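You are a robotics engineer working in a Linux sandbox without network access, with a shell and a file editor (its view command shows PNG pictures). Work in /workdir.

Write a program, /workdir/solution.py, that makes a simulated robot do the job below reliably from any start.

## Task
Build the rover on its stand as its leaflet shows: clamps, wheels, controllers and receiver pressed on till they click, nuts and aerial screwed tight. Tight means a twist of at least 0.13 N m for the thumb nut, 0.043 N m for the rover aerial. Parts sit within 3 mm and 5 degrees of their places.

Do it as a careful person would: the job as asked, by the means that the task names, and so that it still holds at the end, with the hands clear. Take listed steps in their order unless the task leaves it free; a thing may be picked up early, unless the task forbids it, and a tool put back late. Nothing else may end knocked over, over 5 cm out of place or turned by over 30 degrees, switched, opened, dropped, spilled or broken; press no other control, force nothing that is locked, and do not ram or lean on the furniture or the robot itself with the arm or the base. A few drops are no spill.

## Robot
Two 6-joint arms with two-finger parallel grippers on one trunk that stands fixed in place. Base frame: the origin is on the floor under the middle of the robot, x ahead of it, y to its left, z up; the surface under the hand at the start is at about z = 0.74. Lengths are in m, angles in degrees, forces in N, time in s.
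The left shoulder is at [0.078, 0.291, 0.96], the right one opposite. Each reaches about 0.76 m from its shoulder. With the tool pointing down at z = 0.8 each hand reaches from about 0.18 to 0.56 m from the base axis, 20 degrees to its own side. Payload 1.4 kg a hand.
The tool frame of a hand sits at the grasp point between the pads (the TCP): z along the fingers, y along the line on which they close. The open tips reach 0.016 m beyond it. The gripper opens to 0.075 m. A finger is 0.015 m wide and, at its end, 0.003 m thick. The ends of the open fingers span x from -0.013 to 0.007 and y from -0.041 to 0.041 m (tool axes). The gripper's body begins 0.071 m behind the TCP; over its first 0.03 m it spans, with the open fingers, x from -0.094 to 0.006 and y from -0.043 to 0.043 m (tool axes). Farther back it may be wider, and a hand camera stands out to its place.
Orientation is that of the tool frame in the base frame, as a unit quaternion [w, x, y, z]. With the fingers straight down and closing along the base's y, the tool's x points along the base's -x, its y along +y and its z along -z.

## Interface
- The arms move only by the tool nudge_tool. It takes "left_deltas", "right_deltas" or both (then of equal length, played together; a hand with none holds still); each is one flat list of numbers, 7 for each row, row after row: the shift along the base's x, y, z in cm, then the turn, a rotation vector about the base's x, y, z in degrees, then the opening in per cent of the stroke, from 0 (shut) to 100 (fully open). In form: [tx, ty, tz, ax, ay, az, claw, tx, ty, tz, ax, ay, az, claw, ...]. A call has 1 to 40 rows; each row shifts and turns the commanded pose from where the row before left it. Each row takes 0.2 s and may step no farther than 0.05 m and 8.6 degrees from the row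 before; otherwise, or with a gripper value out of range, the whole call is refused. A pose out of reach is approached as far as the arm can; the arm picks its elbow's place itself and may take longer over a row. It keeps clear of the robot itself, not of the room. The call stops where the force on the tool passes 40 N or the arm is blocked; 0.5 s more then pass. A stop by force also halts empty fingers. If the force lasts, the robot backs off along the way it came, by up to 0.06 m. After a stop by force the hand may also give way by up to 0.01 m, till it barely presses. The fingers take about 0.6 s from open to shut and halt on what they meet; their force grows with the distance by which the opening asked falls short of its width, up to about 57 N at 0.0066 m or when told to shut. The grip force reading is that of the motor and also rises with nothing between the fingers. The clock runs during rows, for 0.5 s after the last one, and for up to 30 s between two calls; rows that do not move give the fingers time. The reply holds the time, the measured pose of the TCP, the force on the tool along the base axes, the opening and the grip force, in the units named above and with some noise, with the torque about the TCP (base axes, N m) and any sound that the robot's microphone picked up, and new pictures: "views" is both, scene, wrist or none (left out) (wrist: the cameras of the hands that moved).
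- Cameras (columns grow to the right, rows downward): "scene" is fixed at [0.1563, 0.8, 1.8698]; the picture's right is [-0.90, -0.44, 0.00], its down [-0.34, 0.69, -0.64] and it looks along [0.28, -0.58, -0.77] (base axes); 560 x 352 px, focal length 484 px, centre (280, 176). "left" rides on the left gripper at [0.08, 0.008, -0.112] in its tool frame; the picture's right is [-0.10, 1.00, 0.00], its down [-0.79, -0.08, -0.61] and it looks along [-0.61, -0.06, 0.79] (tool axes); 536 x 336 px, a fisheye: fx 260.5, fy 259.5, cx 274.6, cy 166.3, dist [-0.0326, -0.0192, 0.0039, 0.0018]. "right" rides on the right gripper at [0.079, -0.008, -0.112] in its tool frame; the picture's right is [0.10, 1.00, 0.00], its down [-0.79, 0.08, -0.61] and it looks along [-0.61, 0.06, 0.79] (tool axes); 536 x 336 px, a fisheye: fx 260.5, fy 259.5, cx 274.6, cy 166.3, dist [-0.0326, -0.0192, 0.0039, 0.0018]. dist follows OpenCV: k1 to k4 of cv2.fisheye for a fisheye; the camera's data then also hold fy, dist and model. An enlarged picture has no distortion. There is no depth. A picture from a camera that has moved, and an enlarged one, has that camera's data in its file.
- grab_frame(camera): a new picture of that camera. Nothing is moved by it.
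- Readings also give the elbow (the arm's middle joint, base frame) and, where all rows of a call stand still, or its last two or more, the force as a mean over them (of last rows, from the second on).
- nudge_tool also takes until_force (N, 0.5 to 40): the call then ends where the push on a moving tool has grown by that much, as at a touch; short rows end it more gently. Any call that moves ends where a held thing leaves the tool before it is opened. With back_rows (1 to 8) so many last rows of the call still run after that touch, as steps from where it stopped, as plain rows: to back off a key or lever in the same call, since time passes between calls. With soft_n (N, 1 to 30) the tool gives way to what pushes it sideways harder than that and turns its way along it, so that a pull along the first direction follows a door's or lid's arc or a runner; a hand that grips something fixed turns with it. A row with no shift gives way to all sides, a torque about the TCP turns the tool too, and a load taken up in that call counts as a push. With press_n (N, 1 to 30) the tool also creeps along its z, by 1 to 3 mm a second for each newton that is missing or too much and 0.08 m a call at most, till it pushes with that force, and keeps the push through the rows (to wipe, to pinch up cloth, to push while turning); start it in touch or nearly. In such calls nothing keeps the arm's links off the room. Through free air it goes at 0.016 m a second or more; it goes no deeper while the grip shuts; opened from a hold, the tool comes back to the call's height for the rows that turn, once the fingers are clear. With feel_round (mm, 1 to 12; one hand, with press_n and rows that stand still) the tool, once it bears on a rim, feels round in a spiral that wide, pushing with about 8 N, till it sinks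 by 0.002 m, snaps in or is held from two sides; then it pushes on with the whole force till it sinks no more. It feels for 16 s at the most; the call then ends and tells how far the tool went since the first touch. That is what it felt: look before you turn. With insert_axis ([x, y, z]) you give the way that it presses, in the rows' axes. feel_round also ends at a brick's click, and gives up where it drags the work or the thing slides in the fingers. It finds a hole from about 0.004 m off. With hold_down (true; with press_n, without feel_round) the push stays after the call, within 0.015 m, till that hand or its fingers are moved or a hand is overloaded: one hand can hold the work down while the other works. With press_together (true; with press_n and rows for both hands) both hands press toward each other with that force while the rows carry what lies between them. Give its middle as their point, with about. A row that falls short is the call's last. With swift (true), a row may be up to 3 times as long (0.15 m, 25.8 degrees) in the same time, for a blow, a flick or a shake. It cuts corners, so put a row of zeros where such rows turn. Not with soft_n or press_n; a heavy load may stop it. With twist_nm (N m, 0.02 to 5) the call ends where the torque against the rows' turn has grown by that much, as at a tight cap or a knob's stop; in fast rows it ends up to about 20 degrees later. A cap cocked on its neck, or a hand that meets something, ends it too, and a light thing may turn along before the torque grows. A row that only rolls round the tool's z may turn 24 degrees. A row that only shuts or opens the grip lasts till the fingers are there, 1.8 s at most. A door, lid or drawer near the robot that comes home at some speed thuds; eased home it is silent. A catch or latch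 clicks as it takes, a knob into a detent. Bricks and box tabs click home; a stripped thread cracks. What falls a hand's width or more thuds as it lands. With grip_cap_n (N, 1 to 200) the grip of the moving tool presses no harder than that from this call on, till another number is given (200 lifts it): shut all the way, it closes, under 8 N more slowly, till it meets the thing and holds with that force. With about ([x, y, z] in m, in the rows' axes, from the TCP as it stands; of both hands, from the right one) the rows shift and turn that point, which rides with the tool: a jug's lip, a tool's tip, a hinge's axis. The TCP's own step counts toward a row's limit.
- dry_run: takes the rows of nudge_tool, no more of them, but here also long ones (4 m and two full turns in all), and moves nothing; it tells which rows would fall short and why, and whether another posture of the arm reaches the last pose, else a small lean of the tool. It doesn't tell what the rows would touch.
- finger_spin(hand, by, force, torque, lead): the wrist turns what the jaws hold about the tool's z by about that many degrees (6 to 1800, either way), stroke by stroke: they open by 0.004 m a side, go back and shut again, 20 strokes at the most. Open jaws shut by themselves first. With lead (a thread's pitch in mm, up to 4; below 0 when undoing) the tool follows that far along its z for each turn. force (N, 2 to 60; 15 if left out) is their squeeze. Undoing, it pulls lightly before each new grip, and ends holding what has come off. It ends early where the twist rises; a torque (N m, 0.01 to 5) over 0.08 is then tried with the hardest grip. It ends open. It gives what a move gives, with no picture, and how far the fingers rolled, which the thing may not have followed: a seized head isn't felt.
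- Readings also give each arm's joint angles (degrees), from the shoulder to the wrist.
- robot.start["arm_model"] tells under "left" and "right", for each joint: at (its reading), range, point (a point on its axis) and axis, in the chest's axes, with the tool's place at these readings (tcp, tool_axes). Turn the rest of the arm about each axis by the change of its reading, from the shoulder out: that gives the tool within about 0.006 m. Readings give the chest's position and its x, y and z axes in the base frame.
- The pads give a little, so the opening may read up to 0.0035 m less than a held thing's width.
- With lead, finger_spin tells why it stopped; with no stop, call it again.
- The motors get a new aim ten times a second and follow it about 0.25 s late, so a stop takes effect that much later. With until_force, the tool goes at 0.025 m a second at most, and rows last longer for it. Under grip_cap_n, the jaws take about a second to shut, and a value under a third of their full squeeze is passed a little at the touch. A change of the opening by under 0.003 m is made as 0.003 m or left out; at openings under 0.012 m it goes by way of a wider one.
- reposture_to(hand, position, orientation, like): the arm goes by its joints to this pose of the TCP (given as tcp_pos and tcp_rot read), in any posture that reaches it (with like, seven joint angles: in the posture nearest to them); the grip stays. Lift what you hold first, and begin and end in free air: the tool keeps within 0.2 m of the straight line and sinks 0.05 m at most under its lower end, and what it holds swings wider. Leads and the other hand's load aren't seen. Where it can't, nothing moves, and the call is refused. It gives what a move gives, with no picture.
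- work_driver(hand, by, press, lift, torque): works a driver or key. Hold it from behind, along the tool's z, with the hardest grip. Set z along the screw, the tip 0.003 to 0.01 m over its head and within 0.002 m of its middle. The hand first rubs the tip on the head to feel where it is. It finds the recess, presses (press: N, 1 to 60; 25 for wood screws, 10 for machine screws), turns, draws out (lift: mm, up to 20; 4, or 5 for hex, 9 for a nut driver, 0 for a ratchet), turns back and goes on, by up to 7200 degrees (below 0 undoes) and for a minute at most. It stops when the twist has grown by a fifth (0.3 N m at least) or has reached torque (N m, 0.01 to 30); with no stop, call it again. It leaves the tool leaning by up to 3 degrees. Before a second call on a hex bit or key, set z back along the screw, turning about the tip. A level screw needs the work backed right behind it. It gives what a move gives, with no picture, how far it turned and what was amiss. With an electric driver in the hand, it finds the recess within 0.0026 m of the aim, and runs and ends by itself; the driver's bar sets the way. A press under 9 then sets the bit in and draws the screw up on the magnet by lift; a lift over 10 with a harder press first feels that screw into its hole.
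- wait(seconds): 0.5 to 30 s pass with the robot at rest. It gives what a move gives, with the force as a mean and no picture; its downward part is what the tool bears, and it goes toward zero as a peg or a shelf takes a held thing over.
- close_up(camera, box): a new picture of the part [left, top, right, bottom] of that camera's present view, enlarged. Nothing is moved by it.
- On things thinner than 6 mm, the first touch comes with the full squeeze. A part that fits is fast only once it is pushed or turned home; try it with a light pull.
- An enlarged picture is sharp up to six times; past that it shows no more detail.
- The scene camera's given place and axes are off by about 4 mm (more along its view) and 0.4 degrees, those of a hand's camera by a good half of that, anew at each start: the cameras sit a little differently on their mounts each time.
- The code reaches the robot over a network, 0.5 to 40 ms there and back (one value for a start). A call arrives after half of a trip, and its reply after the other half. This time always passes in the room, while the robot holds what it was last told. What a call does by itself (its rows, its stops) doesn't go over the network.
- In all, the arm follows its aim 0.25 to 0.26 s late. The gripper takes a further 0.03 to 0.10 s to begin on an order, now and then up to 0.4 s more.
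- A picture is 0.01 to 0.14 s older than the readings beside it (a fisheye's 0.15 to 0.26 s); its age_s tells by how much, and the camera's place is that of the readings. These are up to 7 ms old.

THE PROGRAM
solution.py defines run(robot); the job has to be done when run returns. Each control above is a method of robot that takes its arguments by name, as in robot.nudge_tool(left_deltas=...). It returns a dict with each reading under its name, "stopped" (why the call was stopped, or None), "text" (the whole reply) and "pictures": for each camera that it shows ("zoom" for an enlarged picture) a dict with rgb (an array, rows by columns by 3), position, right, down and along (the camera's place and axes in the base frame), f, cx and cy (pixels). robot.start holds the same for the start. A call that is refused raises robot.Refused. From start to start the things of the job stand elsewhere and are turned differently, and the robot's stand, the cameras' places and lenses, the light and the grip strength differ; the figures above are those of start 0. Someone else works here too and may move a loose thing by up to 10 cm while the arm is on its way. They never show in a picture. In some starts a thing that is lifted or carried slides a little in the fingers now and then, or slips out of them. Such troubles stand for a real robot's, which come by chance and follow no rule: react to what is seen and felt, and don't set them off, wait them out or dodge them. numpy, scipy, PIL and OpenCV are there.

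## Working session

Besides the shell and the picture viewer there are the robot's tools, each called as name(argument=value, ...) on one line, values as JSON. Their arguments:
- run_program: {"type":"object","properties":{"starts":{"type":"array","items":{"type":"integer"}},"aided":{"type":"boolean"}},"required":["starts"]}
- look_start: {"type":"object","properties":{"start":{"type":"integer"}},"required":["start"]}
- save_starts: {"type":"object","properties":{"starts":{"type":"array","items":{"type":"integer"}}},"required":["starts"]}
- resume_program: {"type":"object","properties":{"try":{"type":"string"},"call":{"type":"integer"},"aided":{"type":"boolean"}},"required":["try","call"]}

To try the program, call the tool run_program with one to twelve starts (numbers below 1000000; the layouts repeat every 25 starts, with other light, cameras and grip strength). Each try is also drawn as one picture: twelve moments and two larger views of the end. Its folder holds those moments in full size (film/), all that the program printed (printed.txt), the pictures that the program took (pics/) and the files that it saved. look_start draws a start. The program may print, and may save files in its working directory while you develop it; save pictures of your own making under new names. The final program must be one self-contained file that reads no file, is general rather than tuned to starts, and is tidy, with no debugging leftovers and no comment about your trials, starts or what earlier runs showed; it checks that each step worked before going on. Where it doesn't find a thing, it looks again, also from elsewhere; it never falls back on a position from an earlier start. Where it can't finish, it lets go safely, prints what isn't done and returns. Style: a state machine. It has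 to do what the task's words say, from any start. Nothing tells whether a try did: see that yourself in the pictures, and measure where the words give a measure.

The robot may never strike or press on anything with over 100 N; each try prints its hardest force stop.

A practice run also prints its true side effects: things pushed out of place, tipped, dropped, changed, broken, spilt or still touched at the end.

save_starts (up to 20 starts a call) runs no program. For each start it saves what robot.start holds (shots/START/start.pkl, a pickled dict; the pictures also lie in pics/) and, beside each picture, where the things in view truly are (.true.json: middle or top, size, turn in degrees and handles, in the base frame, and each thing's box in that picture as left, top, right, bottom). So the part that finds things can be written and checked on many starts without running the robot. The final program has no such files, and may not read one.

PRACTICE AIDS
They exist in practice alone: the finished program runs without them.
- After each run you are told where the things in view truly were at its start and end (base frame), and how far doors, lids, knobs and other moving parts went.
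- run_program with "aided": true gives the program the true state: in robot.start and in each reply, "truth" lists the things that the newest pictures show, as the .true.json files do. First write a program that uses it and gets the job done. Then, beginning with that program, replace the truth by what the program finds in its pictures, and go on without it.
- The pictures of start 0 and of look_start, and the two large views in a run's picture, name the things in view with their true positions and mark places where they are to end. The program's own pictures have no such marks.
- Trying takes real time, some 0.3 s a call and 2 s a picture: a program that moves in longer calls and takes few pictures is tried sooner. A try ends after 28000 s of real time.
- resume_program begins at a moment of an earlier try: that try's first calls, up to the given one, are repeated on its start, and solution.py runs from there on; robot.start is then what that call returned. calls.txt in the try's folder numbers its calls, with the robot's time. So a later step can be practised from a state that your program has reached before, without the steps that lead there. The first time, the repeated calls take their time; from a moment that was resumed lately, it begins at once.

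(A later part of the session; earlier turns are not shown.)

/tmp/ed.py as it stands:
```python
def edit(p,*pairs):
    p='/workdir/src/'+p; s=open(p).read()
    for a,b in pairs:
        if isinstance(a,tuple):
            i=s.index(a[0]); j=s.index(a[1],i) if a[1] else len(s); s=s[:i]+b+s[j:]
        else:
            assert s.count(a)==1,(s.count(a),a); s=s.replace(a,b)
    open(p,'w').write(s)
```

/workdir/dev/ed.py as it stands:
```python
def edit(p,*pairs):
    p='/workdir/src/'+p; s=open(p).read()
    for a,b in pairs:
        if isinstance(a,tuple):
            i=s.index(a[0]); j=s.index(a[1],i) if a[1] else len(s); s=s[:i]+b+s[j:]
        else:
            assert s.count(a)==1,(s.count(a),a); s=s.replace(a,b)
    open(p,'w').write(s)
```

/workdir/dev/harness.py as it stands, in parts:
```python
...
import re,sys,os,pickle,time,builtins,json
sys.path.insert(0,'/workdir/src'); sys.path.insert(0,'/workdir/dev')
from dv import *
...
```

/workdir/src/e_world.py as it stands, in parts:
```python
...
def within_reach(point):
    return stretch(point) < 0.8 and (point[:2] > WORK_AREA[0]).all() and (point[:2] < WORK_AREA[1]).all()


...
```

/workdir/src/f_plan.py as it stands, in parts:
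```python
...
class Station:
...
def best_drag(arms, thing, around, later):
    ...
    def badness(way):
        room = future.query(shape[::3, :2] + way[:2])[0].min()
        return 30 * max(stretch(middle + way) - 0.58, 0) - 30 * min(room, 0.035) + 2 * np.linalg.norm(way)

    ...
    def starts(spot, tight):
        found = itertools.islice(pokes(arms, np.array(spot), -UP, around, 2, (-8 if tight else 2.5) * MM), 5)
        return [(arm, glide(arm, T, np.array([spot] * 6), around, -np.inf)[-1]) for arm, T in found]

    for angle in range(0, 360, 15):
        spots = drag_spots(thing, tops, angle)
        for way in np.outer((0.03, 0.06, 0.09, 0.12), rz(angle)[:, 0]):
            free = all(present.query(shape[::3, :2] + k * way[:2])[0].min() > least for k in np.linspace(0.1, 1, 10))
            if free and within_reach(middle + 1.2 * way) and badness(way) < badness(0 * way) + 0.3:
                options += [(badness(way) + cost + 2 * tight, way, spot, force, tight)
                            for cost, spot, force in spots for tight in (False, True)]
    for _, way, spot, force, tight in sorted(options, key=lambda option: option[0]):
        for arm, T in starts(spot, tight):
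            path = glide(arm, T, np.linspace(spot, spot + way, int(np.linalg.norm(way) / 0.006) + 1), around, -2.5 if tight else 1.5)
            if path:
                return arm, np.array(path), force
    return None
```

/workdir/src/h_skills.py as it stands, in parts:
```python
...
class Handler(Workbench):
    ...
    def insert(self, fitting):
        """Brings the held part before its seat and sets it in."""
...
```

```bash
cd /workdir; cat src/d_arms.py src/b_models.py
```

```text
from c_vision import *  #dev


# ---------------------------------------------------------------- the arms and their calibration

STROKE = 0.075
PLAY = 0.11
HOME = np.array([0, 10, 90, 80, 90, 0.0])
LAG = np.array([0.11, 0.33, 0.16, 0.13, 0.14, 0.14])
STIFFNESS = np.array([1.4, 1.4, 1.4, 0.175, 0.175, 0.175])
MOST_LAG = 18.5
PRESSES = (5, 10, 14, 17, 20, 23, 26, 29, 32)
SLANTS = np.array([r * rz(a)[:2, 0] for r in np.arange(0, 0.56, 0.025) for a in range(0, 360, 15)])


class Trouble(Exception):
    """A step did not come off as planned."""


def steps_between(A, B, length, angle):
    """Poses on the straight way from A to B, at most that many metres and degrees apart."""
    way, turn = B[:3, 3] - A[:3, 3], turn_vector(B[:3, :3] @ A[:3, :3].T)
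    n = int(max(np.linalg.norm(way) / length, np.linalg.norm(turn) / angle)) + 1
    return [pose(turn_matrix(turn * k / n) @ A[:3, :3], A[:3, 3] + way * k / n) for k in range(1, n + 1)]


def gap(A, B):
    """The turn (degrees) and the shift (millimetres) from A to B, along the base's axes."""
    return np.r_[turn_vector(B[:3, :3] @ A[:3, :3].T), (B[:3, 3] - A[:3, 3]) / MM]


def beyond(M, x):
    """The pose whose gap from M is x."""
    return pose(turn_matrix(x[:3]) @ M[:3, :3], M[:3, 3] + x[3:] * MM)


class Arm:
    """One arm. 'read' and 'aim' are poses as the robot counts them; all others are true poses."""

    def __init__(self, hand, robot):
        self.hand, self.robot = hand, robot
        self.calibration, self.play, self.yaw = Calibration(hand), 0.0, None
        self.claw, self.load, self.clicked, self.sag = 100.0, None, False, np.zeros(3)
        self.lens = {k: robot.start['pictures'][hand][k] for k in ('f', 'cx', 'cy')}
        self.update(robot.start)
        self.aim, self.other = self.read, None
        self.mount = inv(self.read) @ camera_pose(robot.start['pictures'][hand])

    def update(self, reply):
        w, x, y, z = reply[self.hand + '_tcp_rot']
        self.read = pose(Rotation.from_quat([x, y, z, w]).as_matrix(), reply[self.hand + '_tcp_pos'])
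        self.q = np.delete(np.array(reply[self.hand + '_joint angles'], float), 2)
        self.width = reply[self.hand + '_grip_width']
        self.force = np.array(reply.get(self.hand + '_mean force', reply[self.hand + '_wrist_force']), float)
        self.torque = np.array(reply[self.hand + '_torque'], float)
        yaw = inverse(self.hand, self.read)[0]
        self.play = float(np.clip(self.play - (yaw - (self.yaw or yaw)), -PLAY, PLAY))
        self.yaw = yaw

    @property
    def pose(self):
        return self.calibration.tool(self)

    def joints(self, M):
        """The joint readings at which the tool truly stands at a pose, or at each of a stack of poses."""
        base, tool = self.calibration.ends()
        return inverse(self.hand, inv(base) @ M @ inv(tool)) - self.calibration.offsets(self.play)

    def at(self, q):
        base, tool = self.calibration.ends()
        return base @ forward(self.hand, q + self.calibration.offsets(self.play)) @ tool

    def as_read(self, M):
        return forward(self.hand, self.joints(M))

    def room(self, M):
        """How many degrees the joints keep from their ends at a pose, or at a stack of poses; below 0 is out of reach."""
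        q = self.joints(M)
        return np.minimum(np.minimum(q - LOW, HIGH - q).min(-1), q[..., 2] + self.calibration.x[2] - LOW[2])

    def send(self, aims, still=0, **options):
        """Plays aims as rows, then stands still; returns why the call was stopped, if it was."""
        rows = []
        for M in aims:
            for step in steps_between(self.aim, M, 0.048, 8.4):
                x = gap(self.aim, step)
                rows.append([*(x[3:] / 10), *x[:3], self.claw])
                self.aim = step
        rows += [[0, 0, 0, 0, 0, 0, self.claw]] * still
        for i in range(0, len(rows), 40):
            deltas = {self.hand + '_deltas': [float(v) for row in rows[i:i + 40] for v in row]}
            self.reply = self.robot.nudge_tool(**deltas, **options)
            self.update(self.reply)
            self.clicked |= any(word in str(self.reply.get('heard')) for word in ('snap', 'click'))
            if self.reply['stopped']:
                self.other.update(self.reply)
                self.aim, self.other.aim = self.read, self.other.read
                return self.reply['stopped']
        return None

    def led(self, poses):
        """Aims for a way through poses, with each joint led by as much as its friction holds it back."""
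        q = self.joints(np.array([self.pose, *poses]))
        ways = np.diff(q, axis=0)
        return [nudged(forward(self.hand, a), self.sag) for a in q[1:] + LAG * np.tanh(ways * len(ways) / 0.08)]

    def follow(self, poses, still=1):
        stopped = self.send(self.led(poses), still)
        if stopped and 'left the tool' in stopped and not self.load:
            stopped = self.send(self.led(poses[np.argmin([np.abs(gap(self.pose, M)).sum() for M in poses]):]), still)
        if stopped:
            raise Trouble(f'the {self.hand} arm {stopped}')

    def line(self, M, step=0.012, still=1):
        self.follow(steps_between(self.pose, M, step, 400 * step), still)

    def allow_for(self, miss):
        self.sag = np.clip(self.sag + 0.4 * miss, -2.5 * MM, 2.5 * MM)

    def settle(self, M, slack, point=np.eye(4), tries=3):
        """Goes to M anew until a frame on the tool rests within slack (millimetres along the base's axes) of its place."""
        for _ in range(tries):
            miss = (M @ point - self.pose @ point)[:3, 3]
            if (np.abs(miss) < np.array(slack) * MM).all():
                break
            self.allow_for(miss)
            self.line(M, still=0)

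    def motions(self, M, point):
        """How each joint moves a point on the tool, which stands at M."""
        at = inv(self.calibration.ends()[0]) @ pose(None, point)
        return joint_motions(self.hand, self.joints(M) + self.calibration.offsets(self.play), at)

    def pushing(self, M, force, point, twist=0.0):
        """The aim that makes the soft joints, held at M, press with force (N) at point and twist about the vertical."""
        motions = self.motions(M, point)
        torques = motions[3:].T @ np.asarray(force, float) * MM * 180 / np.pi + motions[2] * twist
        return forward(self.hand, self.joints(M) + torques / STIFFNESS)

    def straightest(self, M, push, point, force):
        """A force with that part along push, slanted no more than is needed to keep the tool's lag behind its aim
        under the angle at which the arm counts as blocked; or None."""
        motions = self.motions(M, point)
        lag = motions[:3] / STIFFNESS @ motions[3:].T * MM * 180 / np.pi
        forces = force * (push + SLANTS @ square_to(push))
        fine = (np.linalg.norm(forces @ lag.T, axis=1) < MOST_LAG) & (np.linalg.norm(forces, axis=1) < 35)
        return forces[fine.argmax()] if fine.any() else None

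    def lean_on(self, M, force, point, steps=2, still=1):
        """Leans, held at the tool pose M, with a force at a point."""
        way = gap(self.aim, self.pushing(M, force, point))
        return self.send([beyond(self.aim, way * k / steps) for k in range(1, steps + 1)], still)

    def press(self, M, push, point, forces=PRESSES):
        """Presses at a point along the direction push, ever harder, until something clicks or the arm can do no more."""
        for force in (self.straightest(M, push, point, f) for f in forces):
            if force is None or self.clicked or np.linalg.norm(np.cross(gap(M, self.pose)[3:], push)) > 7:
                break
            stopped = self.lean_on(M, force, point)
            say('     press', force, gap(M, self.pose), self.force)  #dev
            if stopped:
                break
        self.lean_on(M, 0.5 * push, point, steps=5)

    def open_to(self, width, still=2, **options):
        self.claw = float(np.clip(100 * width / STROKE, 0, 100))
        self.send([], still, **options)

    def look(self, centre, radius):
        """An enlarged picture of the ball of that radius round a point."""
        p = move(inv(self.pose @ self.calibration.mount @ self.mount), np.asarray(centre, float))
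        angle, half = np.arctan2(np.hypot(p[0], p[1]), p[2]), self.lens['f'] * np.arctan(radius / np.linalg.norm(p))
        uv = self.lens['f'] * angle * (1 - 0.04 * angle ** 2) * p[:2] / (np.hypot(p[0], p[1]) + 1e-9)
        half = np.clip(half, 42, 166)
        uv = np.clip(uv + (self.lens['cx'], self.lens['cy']), half, np.array([536, 336]) - half)
        reply = self.robot.close_up(camera=self.hand, box=[int(v) for v in (*(uv - half), *(uv + half))])
        view = view_of(reply['pictures']['zoom'])
        view.arm, view.q, view.play, view.read, view.width = self, self.q, self.play, self.read, self.width
        view.local = inv(self.read) @ view.pose
        view.pose, view.tool = self.calibration.camera(view), inv(self.calibration.mount @ view.local)
        return view


class Calibration:
    """What one arm misreads: six joint offsets, its base's pose, a turn of its camera and a shift of its tool."""

    def __init__(self, hand):
        self.hand, self.sights, self.x, self.camera_shift = hand, [], np.zeros(18), np.zeros(3)
        self.pivot, hidden = pose(None, forward(hand, HOME)[:3, 3]), np.eye(18)
        hidden[9:12, :6] = -joint_motions(hand, HOME, self.pivot)[3:]
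        spread = hidden * [1, 0.8, 0.8, 3.5, 2.5, 3, 0.7, 0.7, 0.05, 10, 10, 5, 0.25, 0.25, 0.25, 1, 1, 2]
        self.covariance = spread @ spread.T
        self.prior = np.linalg.inv(self.covariance)

    def offsets(self, play):
        return self.x[:6] + np.r_[play, np.zeros(5)]

    def ends(self):
        """The errors of base and tool, as motions."""
        return self.pivot @ small_pose(self.x[6:12]) @ inv(self.pivot), shift(*self.x[15:])

    @property
    def mount(self):
        """The camera's error, as a motion in the tool's frame."""
        return pose(turn_matrix(self.x[12:15])) @ pose(None, self.camera_shift)

    def tool(self, state):
        """The true pose that goes with a reading."""
        base, tool = self.ends()
        return base @ forward(self.hand, state.q + self.offsets(state.play)) @ inv(forward(self.hand, state.q)) @ state.read @ tool

    def camera(self, view):
        return self.tool(view) @ self.mount @ view.local

    def slopes(self, view, frame):
        """How a thing at frame seems to move in the view for each number, and the noise that no number explains."""
        tool = inv(frame) @ self.tool(view)
        J = -np.c_[joint_motions(self.hand, view.q + self.offsets(view.play), inv(self.ends()[0]) @ frame),
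                   carry_over(inv(frame) @ self.pivot), carry_over(tool)]
        return J, 0.003 * np.outer(J[:, 0], J[:, 0]) + doubt([0.06, 0.06, 0.06, 0.3, 0.3, 0.3], tool)

    def doubt(self, view, frame):
        """The covariance of where the view shows a thing that stands at frame."""
        J, noise = self.slopes(view, frame)
        return J @ self.covariance @ J.T + noise

    def add(self, view, frame, fit):
        """Learns from the sight of a thing whose place is known."""
        sight = SimpleNamespace(q=view.q, play=view.play, read=view.read, local=view.local, frame=frame, pose=fit.pose,
                                covariance=np.linalg.inv(fit.information + 1e-3 * np.eye(6)))
        self.sights = self.sights[:8] + self.sights[8:][-14:] + [sight]
        for _ in range(3 if len(self.sights) < 8 else 1):
            information, pull = self.prior.copy(), -self.prior @ self.x
            for sight in self.sights:
                J, noise = self.slopes(sight, sight.frame)
                miss = six_numbers(inv(sight.frame) @ self.camera(sight) @ sight.pose)
                noise = noise + sight.covariance
                odd = miss @ np.linalg.solve(noise + J @ self.covariance @ J.T, miss)
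                weight = np.linalg.inv(noise) / max(1.0, odd / 15)
                information += J.T @ weight @ J
                pull += J.T @ weight @ miss
            self.covariance = np.linalg.inv(information)
            self.x = self.x + self.covariance @ pull
from a_geometry import *  #dev


# ---------------------------------------------------------------- solid models

class Solid:
    """A convex body between two matching polygons. An unseen one only hides and blocks."""

    def __init__(self, lower, upper, paint, seen=True):
        lower, upper = np.array(lower, float) * MM, np.array(upper, float) * MM
        n = len(lower)
        i = np.arange(n)
        j = (i + 1) % n
        self.corners = np.vstack([lower, upper])
        self.centre = self.corners.mean(0)
        self.radius = np.linalg.norm(self.corners - self.centre, axis=1).max()
        caps = [np.cross(p - p.mean(0), p[j] - p.mean(0)).sum(0) for p in (lower, upper)]
        normals = np.vstack([caps, np.cross(upper[j] - lower, upper - lower[j])])
        normals /= np.linalg.norm(normals, axis=1)[:, None]
        anchors = np.vstack([lower[0], upper[0], lower])
        self.normals = normals * np.sign(((anchors - self.centre) * normals).sum(1))[:, None]
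        self.offsets = (anchors * self.normals).sum(1)
        self.edges = np.vstack([np.c_[i, j, 0 * i, 2 + i], np.c_[n + i, n + j, 0 * i + 1, 2 + i],
                                np.c_[j, n + j, 2 + i, 2 + j]])
        self.sharp = (normals[self.edges[:, 2]] * normals[self.edges[:, 3]]).sum(1) ** 2 < 0.72
        self.paint, self.seen = paint, seen

    def moved(self, M):
        return Solid(*np.split(move(M, self.corners) / MM, 2), self.paint, self.seen)


def span(half, at=0.0):
    return at - half, at + half


def taper(lower, upper, zs, paint, seen=True):
    """A body between two upright rectangles, each given as (xs, ys)."""
    rings = [[(xs[0], ys[0], z), (xs[1], ys[0], z), (xs[1], ys[1], z), (xs[0], ys[1], z)]
             for (xs, ys), z in zip((lower, upper), zs)]
    return Solid(*rings, paint, seen)


def box(xs, ys, zs, paint, seen=True):
    return taper((xs, ys), (xs, ys), zs, paint, seen)


def rod(radii, zs, paint, x=0.0, sides=24, seen=True):
    a = np.arange(sides) * 2 * np.pi / sides
    rings = [np.c_[x + r * np.cos(a), r * np.sin(a), 0 * a + z] for r, z in zip(np.broadcast_to(radii, 2), zs)]
    return Solid(*rings, paint, seen)


def fence(x, inner, outer, zs, paint, y=0.0):
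    return ([box(span(outer[0], x), (y + s * inner[1], y + s * outer[1]), zs, paint) for s in (-1, 1)]
            + [box((x + s * inner[0], x + s * outer[0]), span(outer[1], y), zs, paint) for s in (-1, 1)])


AXLE, POST, POST_TOP, STUD_TOP, SOCKET_TOP = 62.1, 43.55, 33.2, 44.9, 20.35
DECK_FLOOR, MAST, MAST_FOOT, MAST_TOP = 3.0, 73.1, 8.2, 14.7
CONTROLLER_X, RECEIVER_X = 15.95, -71.45


def chassis_model():
    solids = [box(span(91.8), span(52.07), (-2.6, 0), 'dark'), box((-92, -88.3), span(51.9), (0, 6.4), 'orange'),
              *fence(0, (35.5, 18), (37.7, 20.2), (0, 5.4), 'dark')]
    for s in (-1, 1):
        wall = (s * 49.3, s * 52.07)
        solids += [box(span(AXLE - 4.6), wall, (0, 15.6), 'dark'),
                   *fence(s * AXLE, (7.46, 3.1), (10.04, 6.04), (0, SOCKET_TOP), 'dark'),
                   rod(4.55, (0, POST_TOP), 'brass', s * POST, 6),
                   rod(2.5, (POST_TOP, STUD_TOP - 1.5), 'steel', s * POST),
                   rod((2.5, 1.5), (STUD_TOP - 1.5, STUD_TOP), 'steel', s * POST),
                   box(span(25.9), (s * 52.7, s * 59.9), (-32.5, 4.7), 'wood'),
                   box((s * 92.2, s * 98.4), span(16.9), (-32.5, 4.7), 'wood')]
        for e in (-1, 1):
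            solids += [box((e * (AXLE + 4.6), e * 88), wall, (0, 15.6), 'dark'),
                       box(span(4.6, e * AXLE), wall, (0, 5), 'dark')]
            solids += [box((e * AXLE + k * 10.43, e * AXLE + k * 13), (s * 6.5, s * 49.3), (0, 7), 'dark')
                       for k in (-1, 1)]
    return solids


MODELS = {
    'chassis': chassis_model(),
    'motor': [rod((9, 10), (-28.5, -27.5), 'black'), rod(10, (-27.5, -24.7), 'black'), rod(10, (-24.7, -19.6), 'steel'),
              rod(10, (-19.6, -9.7), 'red'), rod(10, (-9.7, -3.6), 'steel'),
              box(span(9.85), span(9.85), (-3.6, 12.6), 'brass'), rod(3.5, (12.6, 18), 'brass'),
              rod(2.5, (18, 27), 'steel'), rod((2.5, 1.5), (27, 28.5), 'steel')],
    'clamp': [box(span(37.9), span(7.85), (0, 8.4), 'orange'), box(span(3), span(7.2), (-11, 0), 'orange'),
              taper((span(1.9), span(6)), (span(3), span(7.2)), (-12, -11), 'orange')],
    'wheel': [rod(27.5, span(7.9), 'black', sides=48), rod(18.9, span(10.05), 'yellow', sides=36),
              *[rod((27, 25.1), (s * 7.9, s * 10), 'black', sides=48) for s in (-1, 1)]],
    'battery': [box(span(34.9), span(17.4), (0, 18.7), 'blue')],
    'deck': [box(span(88), span(26), (0, DECK_FLOOR), 'blue'),
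             *[box(span(88), (s * 23.7, s * 26), (DECK_FLOOR, 9.5), 'blue') for s in (-1, 1)],
             *[s for x in (CONTROLLER_X, -CONTROLLER_X) for s in fence(x, (11.35, 15.85), (13.6, 18.1), (DECK_FLOOR, 7.3), 'blue')],
             *fence(RECEIVER_X, (10.85, 17.3), (13.05, 19.55), (DECK_FLOOR, 7.3), 'blue'),
             *[rod(3, (0.01, DECK_FLOOR + 0.01), 'hole', s * POST) for s in (-1, 1)],
             rod(6.5, (DECK_FLOOR, MAST_FOOT), 'brass', MAST, 6), rod(2.5, (MAST_FOOT, MAST_TOP - 1.5), 'steel', MAST),
             rod((2.5, 1.5), (MAST_TOP - 1.5, MAST_TOP), 'steel', MAST)],
    'nut': [rod(9.8, (0.5, 12.5), 'red'), rod(2.85, (1, 12.52), 'hole')],
    'controller': [box(span(15.45), span(10.7), (0, 7.1), 'red'), box(span(13.45), span(9.8), (7.1, 8.7), 'steel'),
                   *[box(span(0.47, 3.71 * k), span(9.8), (8.7, 16.4), 'steel') for k in np.arange(-3.5, 4)]],
    'receiver': [box(span(16.9), span(10.9), (0, 13.7), 'dark'), box((-14.95, 6), span(9), (13.7, 13.72), 'white')],
    'aerial': [rod(6.1, (0, 25), 'black'), rod((6.1, 4.3), (25, 30), 'black'), rod((4.3, 3.5), (30, 81), 'black'),
               rod((3.5, 2), (81, 83), 'black')],
    'holder': [box(span(20), span(20), (0, 2.7), 'wood'), *fence(0, (7.8, 7.8), (12.2, 12.2), (2.7, 13.9), 'wood')],
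    'rack': [box((-33, 139), span(48), (0, 5), 'wood'), *fence(73, (8.3, 4.4), (15, 11), (5, 16.7), 'wood'),
             rod(2.2, (5, 14), 'wood', 122, 8),
             *[s for y in (-26, 26) for s in fence(0, (22, 11.5), (25.5, 15), (5, 10), 'wood', y)]],
}
CONTENTS = {'rack': [('wheel', pose(rx(-90), (0, y * MM, 32.3 * MM))) for y in (-26, 26)],
            'holder': [('aerial', shift(z=2.7))]}

FINGER = [((-5.6, 6), (0, 2.8), 16), ((-22, 6), (0, 6.4), -5.5), ((-40.5, 6), (0.85, 15.8), -30),
          ((-94, 6), (3, 27), -70)]
PALM = [box((-100, 6.5), span(45), (-102, -70), 'finger', False),
        box((-100, -14), span(30), (-200, -102), 'finger', False),
        box((-14, 80), span(14), (-136, -124), 'finger', False),
        box(span(14, 84), span(22), (-132, -104), 'finger', False)]


@functools.lru_cache(64)
def fingers(width, paint='finger'):
    """The two fingers in the tool's frame, at an opening given in metres."""
    sides = [[((xs, [s * (y + width / MM / 2) for y in ys]), z) for xs, ys, z in FINGER] for s in (-1, 1)]
    return [taper(a[0], b[0], (a[1], b[1]), paint, b[1] > -40) for rings in sides for a, b in zip(rings, rings[1:])]
```

```bash
cd /workdir; cat > /tmp/e1.py <<'E'
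import sys; sys.path.insert(0,'/workdir/dev')
from ed import edit
edit('f_plan.py',
("""            if free and within_reach(middle + 1.2 * way) and badness(way) < badness(0 * way) + 0.3:
                options += [(badness(way) + cost + 2 * tight, way, spot, force, tight)
                            for cost, spot, force in spots for tight in (False, True)]
""","""            gain = badness(0 * way) - badness(way)
            if free and within_reach(middle + 1.2 * way) and gain > -0.3:
                options += [(10 * (gain < 0.4) - gain + cost + 1.5 * tight, way, spot, force, tight)
                            for cost, spot, force in spots for tight in (False, True)]
"""))
E
python /tmp/e1.py; ls /tmp/world*; (OMP_NUM_THREADS=1 UPTO=0 timeout 500 python dev/plan.py 8 2 > /tmp/p1.txt 2>&1 &  OMP_NUM_THREADS=1 UPTO=0 timeout 500 python dev/plan.py 9 10 > /tmp/p2.txt 2>&1; wait); cat /tmp/p1.txt /tmp/p2.txt
```

```text
/tmp/world10.pkl
/tmp/world2.pkl
/tmp/world3.pkl
/tmp/world4.pkl
/tmp/world5.pkl
/tmp/world8.pkl
/tmp/world9.pkl
start 8 [ 599.51 -111.41]
   force 2.5
 TIDY controller [734. -86.] 7.0s r lean 52 az  27 lean 42 az   5 [   0. -116.]
   force 0.0
 TIDY controller [ 735. -201.] 1.6s r lean 45 az   0 lean 41 az  -2 [-119.    0.]
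tidy done 0.9s
start 2 [589.63 -81.44]
   force 0.0
 TIDY deck [ 727. -531.] 1.5s r lean 60 az -30 lean 60 az -30 [-120.    0.]
tidy done 0.8s
start 9 [ 600.52 -127.57]
   force 0.0
 TIDY controller [735.  71.] 1.1s l lean 60 az -15 lean 43 az -17 [-115.    2.]
   force 2.5
 TIDY battery [743. -40.] 10.9s r lean 65 az   0 lean 61 az  23 [-31. 110.]
tidy done 0.5s
start 10 [561.   -65.88]
   force 0.0
 TIDY battery [773. 201.] 1.2s l lean 65 az -30 lean 56 az -30 [-86.  80.]
tidy done 0.7s
```

run_program(starts=[0,1,2,3,4,5,6,7,8,9])

```text
start 0: the program ran to its end; ended at 840 s after 575 calls; force stops 1, the hardest at 40 N; side effects: none; picture: runs/020_start0/film.png
truly, at the start (base frame, m): gear motor middle [0.42, 0.017, 0.75], turned 115.0 degrees; gear motor middle [0.437, -0.166, 0.75], turned 77.0 degrees; gear motor middle [0.495, 0.072, 0.75], turned 111.0 degrees; gear motor middle [0.53, -0.283, 0.75], turned 72.0 degrees; rover battery middle [0.337, 0.133, 0.749], turned 116.0 degrees; rover deck middle [0.735, -0.522, 0.747], turned -112.0 degrees; rover wheel middle [0.557, 0.202, 0.772], turned 106.0 degrees; rover wheel middle [0.552, -0.353, 0.772], turned 105.0 degrees; rover wheel middle [0.564, 0.254, 0.772], turned 106.0 degrees; rover wheel middle [0.552, -0.405, 0.772], turned 105.0 degrees; motor clamp middle [0.69, 0.186, 0.753], turned 155.0 degrees; thumb nut middle [0.476, 0.163, 0.746], turned -152.0 degrees; motor clamp middle [0.687, -0.171, 0.748], turned -167.0 degrees; thumb nut middle [0.356, -0.375, 0.746], turned -65.0 degrees; motor controller middle [0.705, -0.297, 0.748], turned -41.0 degrees; motor controller middle [0.63, 0.076, 0.748], turned 177.0 degrees
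truly, at the end (base frame, m): gear motor middle [0.662, -0.109, 0.783], turned 180.0 degrees; gear motor middle [0.538, -0.11, 0.783], turned 68.0 degrees; gear motor middle [0.538, -0.04, 0.783], turned 112.0 degrees; gear motor middle [0.662, -0.039, 0.783], turned 0.0 degrees; rover battery middle [0.337, 0.133, 0.749], turned 116.0 degrees; rover deck middle [0.735, -0.522, 0.747], turned -112.0 degrees; rover wheel middle [0.557, 0.202, 0.773], turned 22.0 degrees; rover wheel middle [0.552, -0.353, 0.772], turned 105.0 degrees; rover wheel middle [0.564, 0.254, 0.773], turned 23.0 degrees; rover wheel middle [0.552, -0.405, 0.772], turned 105.0 degrees; motor clamp middle [0.662, -0.074, 0.792], turned 90.0 degrees; thumb nut middle [0.476, 0.163, 0.746], turned -152.0 degrees; motor clamp middle [0.538, -0.075, 0.792], turned 89.0 degrees; thumb nut middle [0.356, -0.375, 0.746], turned -65.0 degrees; motor controller middle [0.705, -0.297, 0.748], turned -41.0 degrees; motor controller middle [0.63, 0.076, 0.748], turned 177.0 degrees
Setback: the clamp does not go into its seat
Setback: the right arm stopped in row 2 (right hand): the force on the tool passed its limit at 40 N (the readings are from after the stop); the commanded pose is now the measured one
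Not done: wheel, wheel, wheel, wheel, battery, deck, nut, nut, controller, controller, receiver, aerial

start 1: the program ran to its end; ended at 767 s after 589 calls; force stops 0; side effects: none; picture: runs/020_start1/film.png
truly, at the start (base frame, m): gear motor middle [0.467, 0.073, 0.75], turned 119.0 degrees; gear motor middle [0.53, -0.193, 0.75], turned 94.0 degrees; gear motor middle [0.583, 0.169, 0.75], turned 126.0 degrees; gear motor middle [0.686, -0.209, 0.75], turned 80.0 degrees; rover battery middle [0.449, -0.057, 0.749], turned 16.0 degrees; rover deck middle [0.64, -0.509, 0.747], turned 143.0 degrees; rover wheel middle [0.54, 0.243, 0.772], turned 113.0 degrees; rover wheel middle [0.53, -0.311, 0.772], turned 115.0 degrees; rover wheel middle [0.54, 0.295, 0.772], turned 113.0 degrees; rover wheel middle [0.538, -0.362, 0.772], turned 115.0 degrees; motor clamp middle [0.743, 0.216, 0.748], turned -43.0 degrees; thumb nut middle [0.425, 0.236, 0.746], turned 87.0 degrees; motor clamp middle [0.436, -0.195, 0.748], turned -36.0 degrees; thumb nut middle [0.611, -0.23, 0.746], turned 81.0 degrees; motor controller middle [0.53, -0.122, 0.748], turned 26.0 degrees; motor controller middle [0.353, -0.164, 0.748], turned 24.0 degrees
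truly, at the end (base frame, m): gear motor middle [0.662, -0.06, 0.783], turned -180.0 degrees; gear motor middle [0.538, 0.009, 0.783], turned 0.0 degrees; gear motor middle [0.662, 0.009, 0.783], turned 17.0 degrees; gear motor middle [0.577, -0.192, 0.75], turned -33.0 degrees; rover battery middle [0.449, -0.057, 0.749], turned 16.0 degrees; rover deck middle [0.64, -0.509, 0.747], turned 143.0 degrees; rover wheel middle [0.54, 0.243, 0.772], turned 113.0 degrees; rover wheel middle [0.53, -0.311, 0.772], turned 115.0 degrees; rover wheel middle [0.54, 0.295, 0.772], turned 113.0 degrees; rover wheel middle [0.538, -0.362, 0.772], turned 115.0 degrees; motor clamp middle [0.704, 0.153, 0.748], turned 0.0 degrees; thumb nut middle [0.425, 0.236, 0.746], turned 87.0 degrees; motor clamp middle [0.436, -0.195, 0.748], turned -36.0 degrees; thumb nut middle [0.611, -0.23, 0.746], turned 81.0 degrees; motor controller middle [0.547, -0.152, 0.748], turned -3.0 degrees; motor controller middle [0.353, -0.164, 0.748], turned 24.0 degrees
Setback: the motor does not go into its seat
Setback: the motor does not go into its seat
Setback: the fingers missed the motor
Setback: the fingers missed the motor
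Setback: the fingers missed the motor
Setback: the fingers missed the motor
Setback: the fingers missed the motor
Setback: the fingers missed the motor
Setback: the fingers missed the motor
Setback: the fingers missed the motor
Setback: the fingers missed the motor
Not done: motor, clamp, clamp, wheel, wheel, wheel, wheel, battery, deck, nut, nut, controller, controller, receiver, aerial

start 2: the program ran to its end; ended at 765 s after 489 calls; force stops 0; side effects: none; picture: runs/020_start2/film.png
truly, at the start (base frame, m): gear motor middle [0.478, 0.09, 0.75], turned 60.0 degrees; gear motor middle [0.463, -0.251, 0.75], turned 81.0 degrees; gear motor middle [0.532, 0.097, 0.75], turned 98.0 degrees; gear motor middle [0.627, -0.216, 0.75], turned 100.0 degrees; rover battery middle [0.474, -0.019, 0.749], turned 60.0 degrees; rover deck middle [0.738, -0.524, 0.747], turned -142.0 degrees; rover wheel middle [0.514, 0.189, 0.772], turned 112.0 degrees; rover wheel middle [0.528, -0.326, 0.772], turned 106.0 degrees; rover wheel middle [0.516, 0.241, 0.772], turned 112.0 degrees; rover wheel middle [0.529, -0.378, 0.772], turned 106.0 degrees; motor clamp middle [0.331, 0.207, 0.748], turned -106.0 degrees; thumb nut middle [0.459, 0.425, 0.746], turned 83.0 degrees; motor clamp middle [0.543, -0.228, 0.748], turned 136.0 degrees; thumb nut middle [0.422, -0.401, 0.746], turned -178.0 degrees; motor controller middle [0.672, 0.099, 0.748], turned 136.0 degrees; motor controller middle [0.709, -0.278, 0.748], turned -32.0 degrees
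truly, at the end (base frame, m): gear motor middle [0.538, -0.11, 0.783], turned 179.0 degrees; gear motor middle [0.662, -0.111, 0.783], turned 133.0 degrees; gear motor middle [0.538, -0.04, 0.783], turned 46.0 degrees; gear motor middle [0.662, -0.041, 0.783], turned 0.0 degrees; rover battery middle [0.474, -0.019, 0.749], turned 60.0 degrees; rover deck middle [0.629, -0.558, 0.747], turned -142.0 degrees; rover wheel middle [0.514, 0.189, 0.772], turned 112.0 degrees; rover wheel middle [0.528, -0.326, 0.772], turned 106.0 degrees; rover wheel middle [0.516, 0.241, 0.772], turned 112.0 degrees; rover wheel middle [0.529, -0.378, 0.772], turned 106.0 degrees; motor clamp middle [0.662, -0.076, 0.793], turned 91.0 degrees; thumb nut middle [0.459, 0.425, 0.746], turned 83.0 degrees; motor clamp middle [0.543, -0.228, 0.748], turned 136.0 degrees; thumb nut middle [0.422, -0.401, 0.746], turned -178.0 degrees; motor controller middle [0.629, 0.11, 0.748], turned 144.0 degrees; motor controller middle [0.709, -0.278, 0.748], turned -32.0 degrees
Setback: the motor sits badly in the fingers
Setback: the motor sits badly in the fingers
Setback: the motor sits badly in the fingers
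Setback: the motor sits badly in the fingers
Setback: the clamp does not go into its seat
Not done: clamp, clamp, wheel, wheel, wheel, wheel, battery, deck, nut, nut, controller, controller, receiver, aerial

start 3: the program ran to its end; ended at 582 s after 330 calls; force stops 0; side effects: none; picture: runs/020_start3/film.png
truly, at the start (base frame, m): gear motor middle [0.349, 0.1, 0.75], turned 85.0 degrees; gear motor middle [0.387, -0.129, 0.75], turned 82.0 degrees; gear motor middle [0.531, 0.198, 0.75], turned 92.0 degrees; gear motor middle [0.47, -0.152, 0.75], turned 60.0 degrees; rover battery middle [0.444, -0.048, 0.749], turned -179.0 degrees; rover deck middle [0.492, -0.45, 0.747], turned -154.0 degrees; rover wheel middle [0.617, 0.195, 0.772], turned 136.0 degrees; rover wheel middle [0.483, -0.232, 0.772], turned 104.0 degrees; rover wheel middle [0.597, 0.243, 0.772], turned 136.0 degrees; rover wheel middle [0.48, -0.284, 0.772], turned 104.0 degrees; motor clamp middle [0.442, 0.224, 0.748], turned -145.0 degrees; thumb nut middle [0.412, 0.044, 0.746], turned 41.0 degrees; motor clamp middle [0.579, -0.237, 0.753], turned 98.0 degrees; thumb nut middle [0.671, -0.315, 0.746], turned 86.0 degrees; motor controller middle [0.644, -0.144, 0.748], turned 145.0 degrees; motor controller middle [0.48, 0.115, 0.748], turned -38.0 degrees
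truly, at the end (base frame, m): gear motor middle [0.612, 0.059, 0.783], turned 124.0 degrees; gear motor middle [0.488, 0.06, 0.783], turned -56.0 degrees; gear motor middle [0.488, -0.01, 0.783], turned 56.0 degrees; gear motor middle [0.612, -0.01, 0.783], turned 57.0 degrees; rover battery middle [0.444, -0.048, 0.749], turned -179.0 degrees; rover deck middle [0.492, -0.45, 0.747], turned -154.0 degrees; rover wheel middle [0.617, 0.195, 0.772], turned 136.0 degrees; rover wheel middle [0.482, -0.232, 0.772], turned 103.0 degrees; rover wheel middle [0.597, 0.243, 0.772], turned 136.0 degrees; rover wheel middle [0.479, -0.284, 0.772], turned 103.0 degrees; motor clamp middle [0.488, 0.025, 0.792], turned 90.0 degrees; thumb nut middle [0.412, 0.044, 0.746], turned 41.0 degrees; motor clamp middle [0.612, 0.024, 0.792], turned 90.0 degrees; thumb nut middle [0.671, -0.315, 0.746], turned 86.0 degrees; motor controller middle [0.644, -0.144, 0.748], turned 145.0 degrees; motor controller middle [0.44, 0.15, 0.748], turned -40.0 degrees
Setback: the left arm stopped in row 19 (left hand): the held thing left the tool; the commanded pose is now the measured one
Not done: wheel, wheel, wheel, wheel, battery, deck, nut, nut, controller, controller, receiver, aerial

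start 4: the program ran to its end; ended at 578 s after 379 calls; force stops 1, the hardest at 40 N; side effects: none; picture: runs/020_start4/film.png
truly, at the start (base frame, m): gear motor middle [0.424, 0.116, 0.75], turned 88.0 degrees; gear motor middle [0.574, -0.158, 0.75], turned 83.0 degrees; gear motor middle [0.517, 0.161, 0.75], turned 107.0 degrees; gear motor middle [0.507, -0.172, 0.75], turned 63.0 degrees; rover battery middle [0.622, 0.163, 0.749], turned 60.0 degrees; rover deck middle [0.585, -0.388, 0.747], turned -97.0 degrees; rover wheel middle [0.507, 0.292, 0.772], turned 116.0 degrees; rover wheel middle [0.495, -0.257, 0.772], turned 105.0 degrees; rover wheel middle [0.504, 0.344, 0.772], turned 116.0 degrees; rover wheel middle [0.494, -0.309, 0.772], turned 105.0 degrees; motor clamp middle [0.72, 0.424, 0.748], turned -152.0 degrees; thumb nut middle [0.359, 0.347, 0.746], turned -83.0 degrees; motor clamp middle [0.319, -0.202, 0.748], turned 87.0 degrees; thumb nut middle [0.561, -0.507, 0.746], turned -117.0 degrees; motor controller middle [0.371, -0.354, 0.748], turned 104.0 degrees; motor controller middle [0.659, -0.18, 0.748], turned 118.0 degrees
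truly, at the end (base frame, m): gear motor middle [0.613, 0.059, 0.783], turned 103.0 degrees; gear motor middle [0.488, -0.01, 0.783], turned 77.0 degrees; gear motor middle [0.489, 0.06, 0.783], turned 102.0 degrees; gear motor middle [0.612, -0.011, 0.783], turned 77.0 degrees; rover battery middle [0.622, 0.163, 0.749], turned 60.0 degrees; rover deck middle [0.585, -0.388, 0.747], turned -97.0 degrees; rover wheel middle [0.507, 0.292, 0.772], turned 116.0 degrees; rover wheel middle [0.495, -0.257, 0.772], turned 105.0 degrees; rover wheel middle [0.504, 0.344, 0.772], turned 116.0 degrees; rover wheel middle [0.494, -0.309, 0.772], turned 105.0 degrees; motor clamp middle [0.488, 0.025, 0.792], turned 89.0 degrees; thumb nut middle [0.359, 0.347, 0.746], turned -83.0 degrees; motor clamp middle [0.612, 0.024, 0.792], turned 92.0 degrees; thumb nut middle [0.561, -0.507, 0.746], turned -117.0 degrees; motor controller middle [0.371, -0.354, 0.748], turned 104.0 degrees; motor controller middle [0.659, -0.18, 0.748], turned 118.0 degrees
Setback: the right arm stopped in row 2 (right hand): the force on the tool passed its limit at 40 N (the readings are from after the stop); the commanded pose is now the measured one
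Not done: clamp, wheel, wheel, wheel, wheel, battery, deck, nut, nut, controller, controller, receiver, aerial

start 5: the program ran to its end; ended at 741 s after 476 calls; force stops 0; side effects: none; picture: runs/020_start5/film.png
truly, at the start (base frame, m): gear motor middle [0.455, -0.025, 0.75], turned 87.0 degrees; gear motor middle [0.35, -0.228, 0.75], turned 117.0 degrees; gear motor middle [0.523, 0.0, 0.75], turned 75.0 degrees; gear motor middle [0.568, -0.366, 0.75], turned 120.0 degrees; rover battery middle [0.393, -0.072, 0.749], turned -159.0 degrees; rover deck middle [0.432, -0.662, 0.747], turned -30.0 degrees; rover wheel middle [0.478, 0.083, 0.772], turned 111.0 degrees; rover wheel middle [0.542, -0.442, 0.772], turned 97.0 degrees; rover wheel middle [0.48, 0.135, 0.772], turned 111.0 degrees; rover wheel middle [0.534, -0.494, 0.772], turned 97.0 degrees; motor clamp middle [0.67, 0.104, 0.748], turned -85.0 degrees; thumb nut middle [0.579, -0.052, 0.746], turned 51.0 degrees; motor clamp middle [0.659, -0.315, 0.748], turned -163.0 degrees; thumb nut middle [0.455, -0.334, 0.746], turned 85.0 degrees; motor controller middle [0.448, -0.499, 0.748], turned -179.0 degrees; motor controller middle [0.589, -0.268, 0.748], turned -103.0 degrees
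truly, at the end (base frame, m): gear motor middle [0.613, -0.142, 0.783], turned 74.0 degrees; gear motor middle [0.489, -0.139, 0.783], turned -154.0 degrees; gear motor middle [0.488, -0.208, 0.783], turned -5.0 degrees; gear motor middle [0.612, -0.211, 0.783], turned 175.0 degrees; rover battery middle [0.393, -0.072, 0.749], turned -159.0 degrees; rover deck middle [0.432, -0.662, 0.747], turned -30.0 degrees; rover wheel middle [0.614, -0.113, 0.783], turned -1.0 degrees; rover wheel middle [0.542, -0.442, 0.772], turned 97.0 degrees; rover wheel middle [0.48, 0.134, 0.773], turned 6.0 degrees; rover wheel middle [0.534, -0.494, 0.772], turned 97.0 degrees; motor clamp middle [0.488, -0.174, 0.792], turned 89.0 degrees; thumb nut middle [0.579, -0.052, 0.746], turned 51.0 degrees; motor clamp middle [0.612, -0.176, 0.792], turned 87.0 degrees; thumb nut middle [0.455, -0.334, 0.746], turned 85.0 degrees; motor controller middle [0.448, -0.499, 0.748], turned -179.0 degrees; motor controller middle [0.525, -0.298, 0.748], turned -83.0 degrees
Not done: wheel, wheel, wheel, wheel, battery, deck, nut, nut, controller, controller, receiver, aerial

start 6: the program ran to its end; ended at 492 s after 326 calls; force stops 0; side effects: none; picture: runs/020_start6/film.png
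truly, at the start (base frame, m): gear motor middle [0.351, -0.107, 0.75], turned 74.0 degrees; gear motor middle [0.472, -0.299, 0.75], turned 98.0 degrees; gear motor middle [0.458, -0.051, 0.75], turned 127.0 degrees; gear motor middle [0.575, -0.363, 0.75], turned 84.0 degrees; rover battery middle [0.346, 0.23, 0.749], turned 137.0 degrees; rover deck middle [0.627, -0.612, 0.747], turned -95.0 degrees; rover wheel middle [0.49, 0.093, 0.772], turned 113.0 degrees; rover wheel middle [0.547, -0.445, 0.772], turned 101.0 degrees; rover wheel middle [0.49, 0.145, 0.772], turned 113.0 degrees; rover wheel middle [0.543, -0.497, 0.772], turned 101.0 degrees; motor clamp middle [0.58, -0.071, 0.748], turned -179.0 degrees; thumb nut middle [0.52, 0.008, 0.746], turned -119.0 degrees; motor clamp middle [0.667, -0.226, 0.748], turned 107.0 degrees; thumb nut middle [0.305, -0.379, 0.746], turned 132.0 degrees; motor controller middle [0.403, -0.424, 0.748], turned 4.0 degrees; motor controller middle [0.398, -0.28, 0.748], turned 135.0 degrees
truly, at the end (base frame, m): gear motor middle [0.612, -0.209, 0.783], turned -129.0 degrees; gear motor middle [0.611, -0.14, 0.783], turned -51.0 degrees; gear motor middle [0.487, -0.139, 0.783], turned 129.0 degrees; gear motor middle [0.488, -0.21, 0.783], turned 51.0 degrees; rover battery middle [0.346, 0.23, 0.749], turned 137.0 degrees; rover deck middle [0.627, -0.612, 0.747], turned -95.0 degrees; rover wheel middle [0.49, 0.093, 0.772], turned 113.0 degrees; rover wheel middle [0.547, -0.445, 0.772], turned 101.0 degrees; rover wheel middle [0.49, 0.145, 0.772], turned 113.0 degrees; rover wheel middle [0.543, -0.497, 0.772], turned 101.0 degrees; motor clamp middle [0.612, -0.174, 0.792], turned 90.0 degrees; thumb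 nut middle [0.52, 0.008, 0.746], turned -119.0 degrees; motor clamp middle [0.488, -0.175, 0.793], turned 90.0 degrees; thumb nut middle [0.305, -0.379, 0.746], turned 132.0 degrees; motor controller middle [0.403, -0.424, 0.748], turned 4.0 degrees; motor controller middle [0.398, -0.28, 0.748], turned 135.0 degrees
Not done: clamp, wheel, wheel, wheel, wheel, battery, deck, nut, nut, controller, controller, receiver, aerial

start 7: the program ran to its end; ended at 844 s after 490 calls; force stops 0; side effects: none; picture: runs/020_start7/film.png
truly, at the start (base frame, m): gear motor middle [0.308, -0.025, 0.75], turned 72.0 degrees; gear motor middle [0.292, -0.3, 0.75], turned 124.0 degrees; gear motor middle [0.427, -0.009, 0.75], turned 112.0 degrees; gear motor middle [0.454, -0.349, 0.75], turned 92.0 degrees; rover battery middle [0.503, -0.269, 0.749], turned 90.0 degrees; rover deck middle [0.481, -0.652, 0.747], turned -74.0 degrees; rover wheel middle [0.478, 0.083, 0.772], turned 117.0 degrees; rover wheel middle [0.498, -0.493, 0.772], turned 130.0 degrees; rover wheel middle [0.475, 0.135, 0.772], turned 117.0 degrees; rover wheel middle [0.52, -0.54, 0.772], turned 130.0 degrees; motor clamp middle [0.658, 0.218, 0.748], turned -39.0 degrees; thumb nut middle [0.548, 0.264, 0.746], turned 97.0 degrees; motor clamp middle [0.351, -0.39, 0.748], turned -75.0 degrees; thumb nut middle [0.54, -0.345, 0.746], turned -42.0 degrees; motor controller middle [0.422, -0.281, 0.748], turned -155.0 degrees; motor controller middle [0.514, -0.051, 0.748], turned 70.0 degrees
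truly, at the end (base frame, m): gear motor middle [0.561, -0.211, 0.783], turned -24.0 degrees; gear motor middle [0.437, -0.208, 0.783], turned 156.0 degrees; gear motor middle [0.563, -0.142, 0.783], turned 4.0 degrees; gear motor middle [0.439, -0.139, 0.783], turned -176.0 degrees; rover battery middle [0.503, -0.269, 0.749], turned 90.0 degrees; rover deck middle [0.481, -0.652, 0.747], turned -74.0 degrees; rover wheel middle [0.478, 0.083, 0.772], turned 117.0 degrees; rover wheel middle [0.498, -0.493, 0.772], turned 130.0 degrees; rover wheel middle [0.475, 0.135, 0.772], turned 117.0 degrees; rover wheel middle [0.52, -0.54, 0.772], turned 130.0 degrees; motor clamp middle [0.562, -0.176, 0.792], turned 89.0 degrees; thumb nut middle [0.548, 0.264, 0.746], turned 97.0 degrees; motor clamp middle [0.583, -0.169, 0.783], turned 88.0 degrees; thumb nut middle [0.54, -0.345, 0.746], turned -42.0 degrees; motor controller middle [0.371, -0.277, 0.748], turned 180.0 degrees; motor controller middle [0.514, -0.051, 0.748], turned 70.0 degrees
Not done: clamp, wheel, wheel, wheel, wheel, battery, deck, nut, nut, controller, controller, receiver, aerial

start 8: the program ran to its end; ended at 562 s after 348 calls; force stops 0; side effects: none; picture: runs/020_start8/film.png
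truly, at the start (base frame, m): gear motor middle [0.518, 0.025, 0.75], turned 62.0 degrees; gear motor middle [0.523, -0.301, 0.75], turned 94.0 degrees; gear motor middle [0.67, 0.026, 0.75], turned 120.0 degrees; gear motor middle [0.575, -0.267, 0.75], turned 111.0 degrees; rover battery middle [0.687, -0.279, 0.749], turned 83.0 degrees; rover deck middle [0.452, -0.57, 0.747], turned 51.0 degrees; rover wheel middle [0.561, 0.156, 0.772], turned 115.0 degrees; rover wheel middle [0.548, -0.389, 0.772], turned 108.0 degrees; rover wheel middle [0.559, 0.208, 0.772], turned 115.0 degrees; rover wheel middle [0.549, -0.441, 0.772], turned 108.0 degrees; motor clamp middle [0.41, -0.12, 0.748], turned 1.0 degrees; thumb nut middle [0.351, 0.201, 0.746], turned -54.0 degrees; motor clamp middle [0.426, -0.299, 0.748], turned 177.0 degrees; thumb nut middle [0.42, -0.393, 0.746], turned -179.0 degrees; motor controller middle [0.485, -0.214, 0.748], turned 143.0 degrees; motor controller middle [0.735, -0.099, 0.748], turned -59.0 degrees
truly, at the end (base frame, m): gear motor middle [0.662, -0.091, 0.783], turned 18.0 degrees; gear motor middle [0.538, -0.09, 0.783], turned -162.0 degrees; gear motor middle [0.67, 0.026, 0.75], turned 120.0 degrees; gear motor middle [0.662, -0.161, 0.783], turned 176.0 degrees; rover battery middle [0.687, -0.279, 0.749], turned 83.0 degrees; rover deck middle [0.452, -0.57, 0.747], turned 51.0 degrees; rover wheel middle [0.561, 0.156, 0.772], turned 115.0 degrees; rover wheel middle [0.548, -0.389, 0.772], turned 108.0 degrees; rover wheel middle [0.559, 0.208, 0.772], turned 115.0 degrees; rover wheel middle [0.549, -0.441, 0.772], turned 108.0 degrees; motor clamp middle [0.41, -0.12, 0.748], turned 1.0 degrees; thumb nut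 middle [0.351, 0.201, 0.746], turned -54.0 degrees; motor clamp middle [0.426, -0.299, 0.748], turned 177.0 degrees; thumb nut middle [0.42, -0.393, 0.746], turned -179.0 degrees; motor controller middle [0.485, -0.214, 0.748], turned 143.0 degrees; motor controller middle [0.734, -0.106, 0.748], turned -61.0 degrees
Setback: the fingers missed the motor
Setback: the right arm stopped in row 5 (right hand): the arm was blocked; the commanded pose is now the measured one
Setback: the fingers missed the motor
Setback: the fingers missed the motor
Setback: the fingers missed the motor
Setback: the fingers missed the motor
Setback: the fingers missed the motor
Setback: the fingers missed the motor
Setback: the fingers missed the motor
Setback: the fingers missed the motor
Setback: the fingers missed the motor
Not done: motor, clamp, clamp, wheel, wheel, wheel, wheel, battery, deck, nut, nut, controller, controller, receiver, aerial

start 9: the program ran to its end; ended at 1526 s after 1179 calls; force stops 0; side effects: none; picture: runs/020_start9/film.png
truly, at the start (base frame, m): gear motor middle [0.512, 0.066, 0.75], turned 104.0 degrees; gear motor middle [0.641, -0.304, 0.75], turned 53.0 degrees; gear motor middle [0.611, 0.0, 0.75], turned 63.0 degrees; gear motor middle [0.548, -0.253, 0.75], turned 113.0 degrees; rover battery middle [0.742, -0.037, 0.749], turned -6.0 degrees; rover deck middle [0.49, -0.519, 0.747], turned -88.0 degrees; rover wheel middle [0.519, 0.139, 0.772], turned 111.0 degrees; rover wheel middle [0.531, -0.374, 0.772], turned 104.0 degrees; rover wheel middle [0.521, 0.191, 0.772], turned 111.0 degrees; rover wheel middle [0.529, -0.426, 0.772], turned 104.0 degrees; motor clamp middle [0.432, 0.205, 0.748], turned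 -91.0 degrees; thumb nut middle [0.493, 0.271, 0.746], turned -95.0 degrees; motor clamp middle [0.441, -0.309, 0.748], turned 61.0 degrees; thumb nut middle [0.572, -0.604, 0.746], turned -49.0 degrees; motor controller middle [0.734, 0.074, 0.748], turned -112.0 degrees; motor controller middle [0.463, -0.114, 0.748], turned 112.0 degrees
truly, at the end (base frame, m): gear motor middle [0.537, -0.091, 0.783], turned -179.0 degrees; gear motor middle [0.647, -0.269, 0.75], turned 69.0 degrees; gear motor middle [0.661, -0.09, 0.783], turned 20.0 degrees; gear motor middle [0.662, -0.16, 0.783], turned 174.0 degrees; rover battery middle [0.659, 0.012, 0.749], turned 25.0 degrees; rover deck middle [0.49, -0.519, 0.747], turned -88.0 degrees; rover wheel middle [0.519, 0.139, 0.772], turned 111.0 degrees; rover wheel middle [0.531, -0.374, 0.772], turned 104.0 degrees; rover wheel middle [0.521, 0.191, 0.772], turned 111.0 degrees; rover wheel middle [0.529, -0.426, 0.772], turned 104.0 degrees; motor clamp middle [0.432, 0.205, 0.748], turned -91.0 degrees; thumb nut middle [0.493, 0.271, 0.746], turned -95.0 degrees; motor clamp middle [0.441, -0.309, 0.748], turned 61.0 degrees; thumb nut middle [0.572, -0.604, 0.746], turned -49.0 degrees; motor controller middle [0.68, 0.072, 0.748], turned -107.0 degrees; motor controller middle [0.463, -0.114, 0.748], turned 112.0 degrees
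Setback: the motor sits badly in the fingers
Setback: the motor sits badly in the fingers
Setback: the motor sits badly in the fingers
Setback: the motor sits badly in the fingers
Setback: the motor sits badly in the fingers
Setback: the motor sits badly in the fingers
Setback: the motor does not go into its seat
Setback: the motor does not go into its seat
Setback: the fingers missed the motor
Setback: the fingers missed the motor
Setback: the motor does not go into its seat
Setback: the motor does not go into its seat
Setback: the fingers missed the motor
Setback: the fingers missed the motor
Setback: the fingers missed the motor
Setback: the fingers missed the motor
Setback: the fingers missed the motor
Setback: the fingers missed the motor
Not done: motor, clamp, clamp, wheel, wheel, wheel, wheel, battery, deck, nut, nut, controller, controller, receiver, aerial
```

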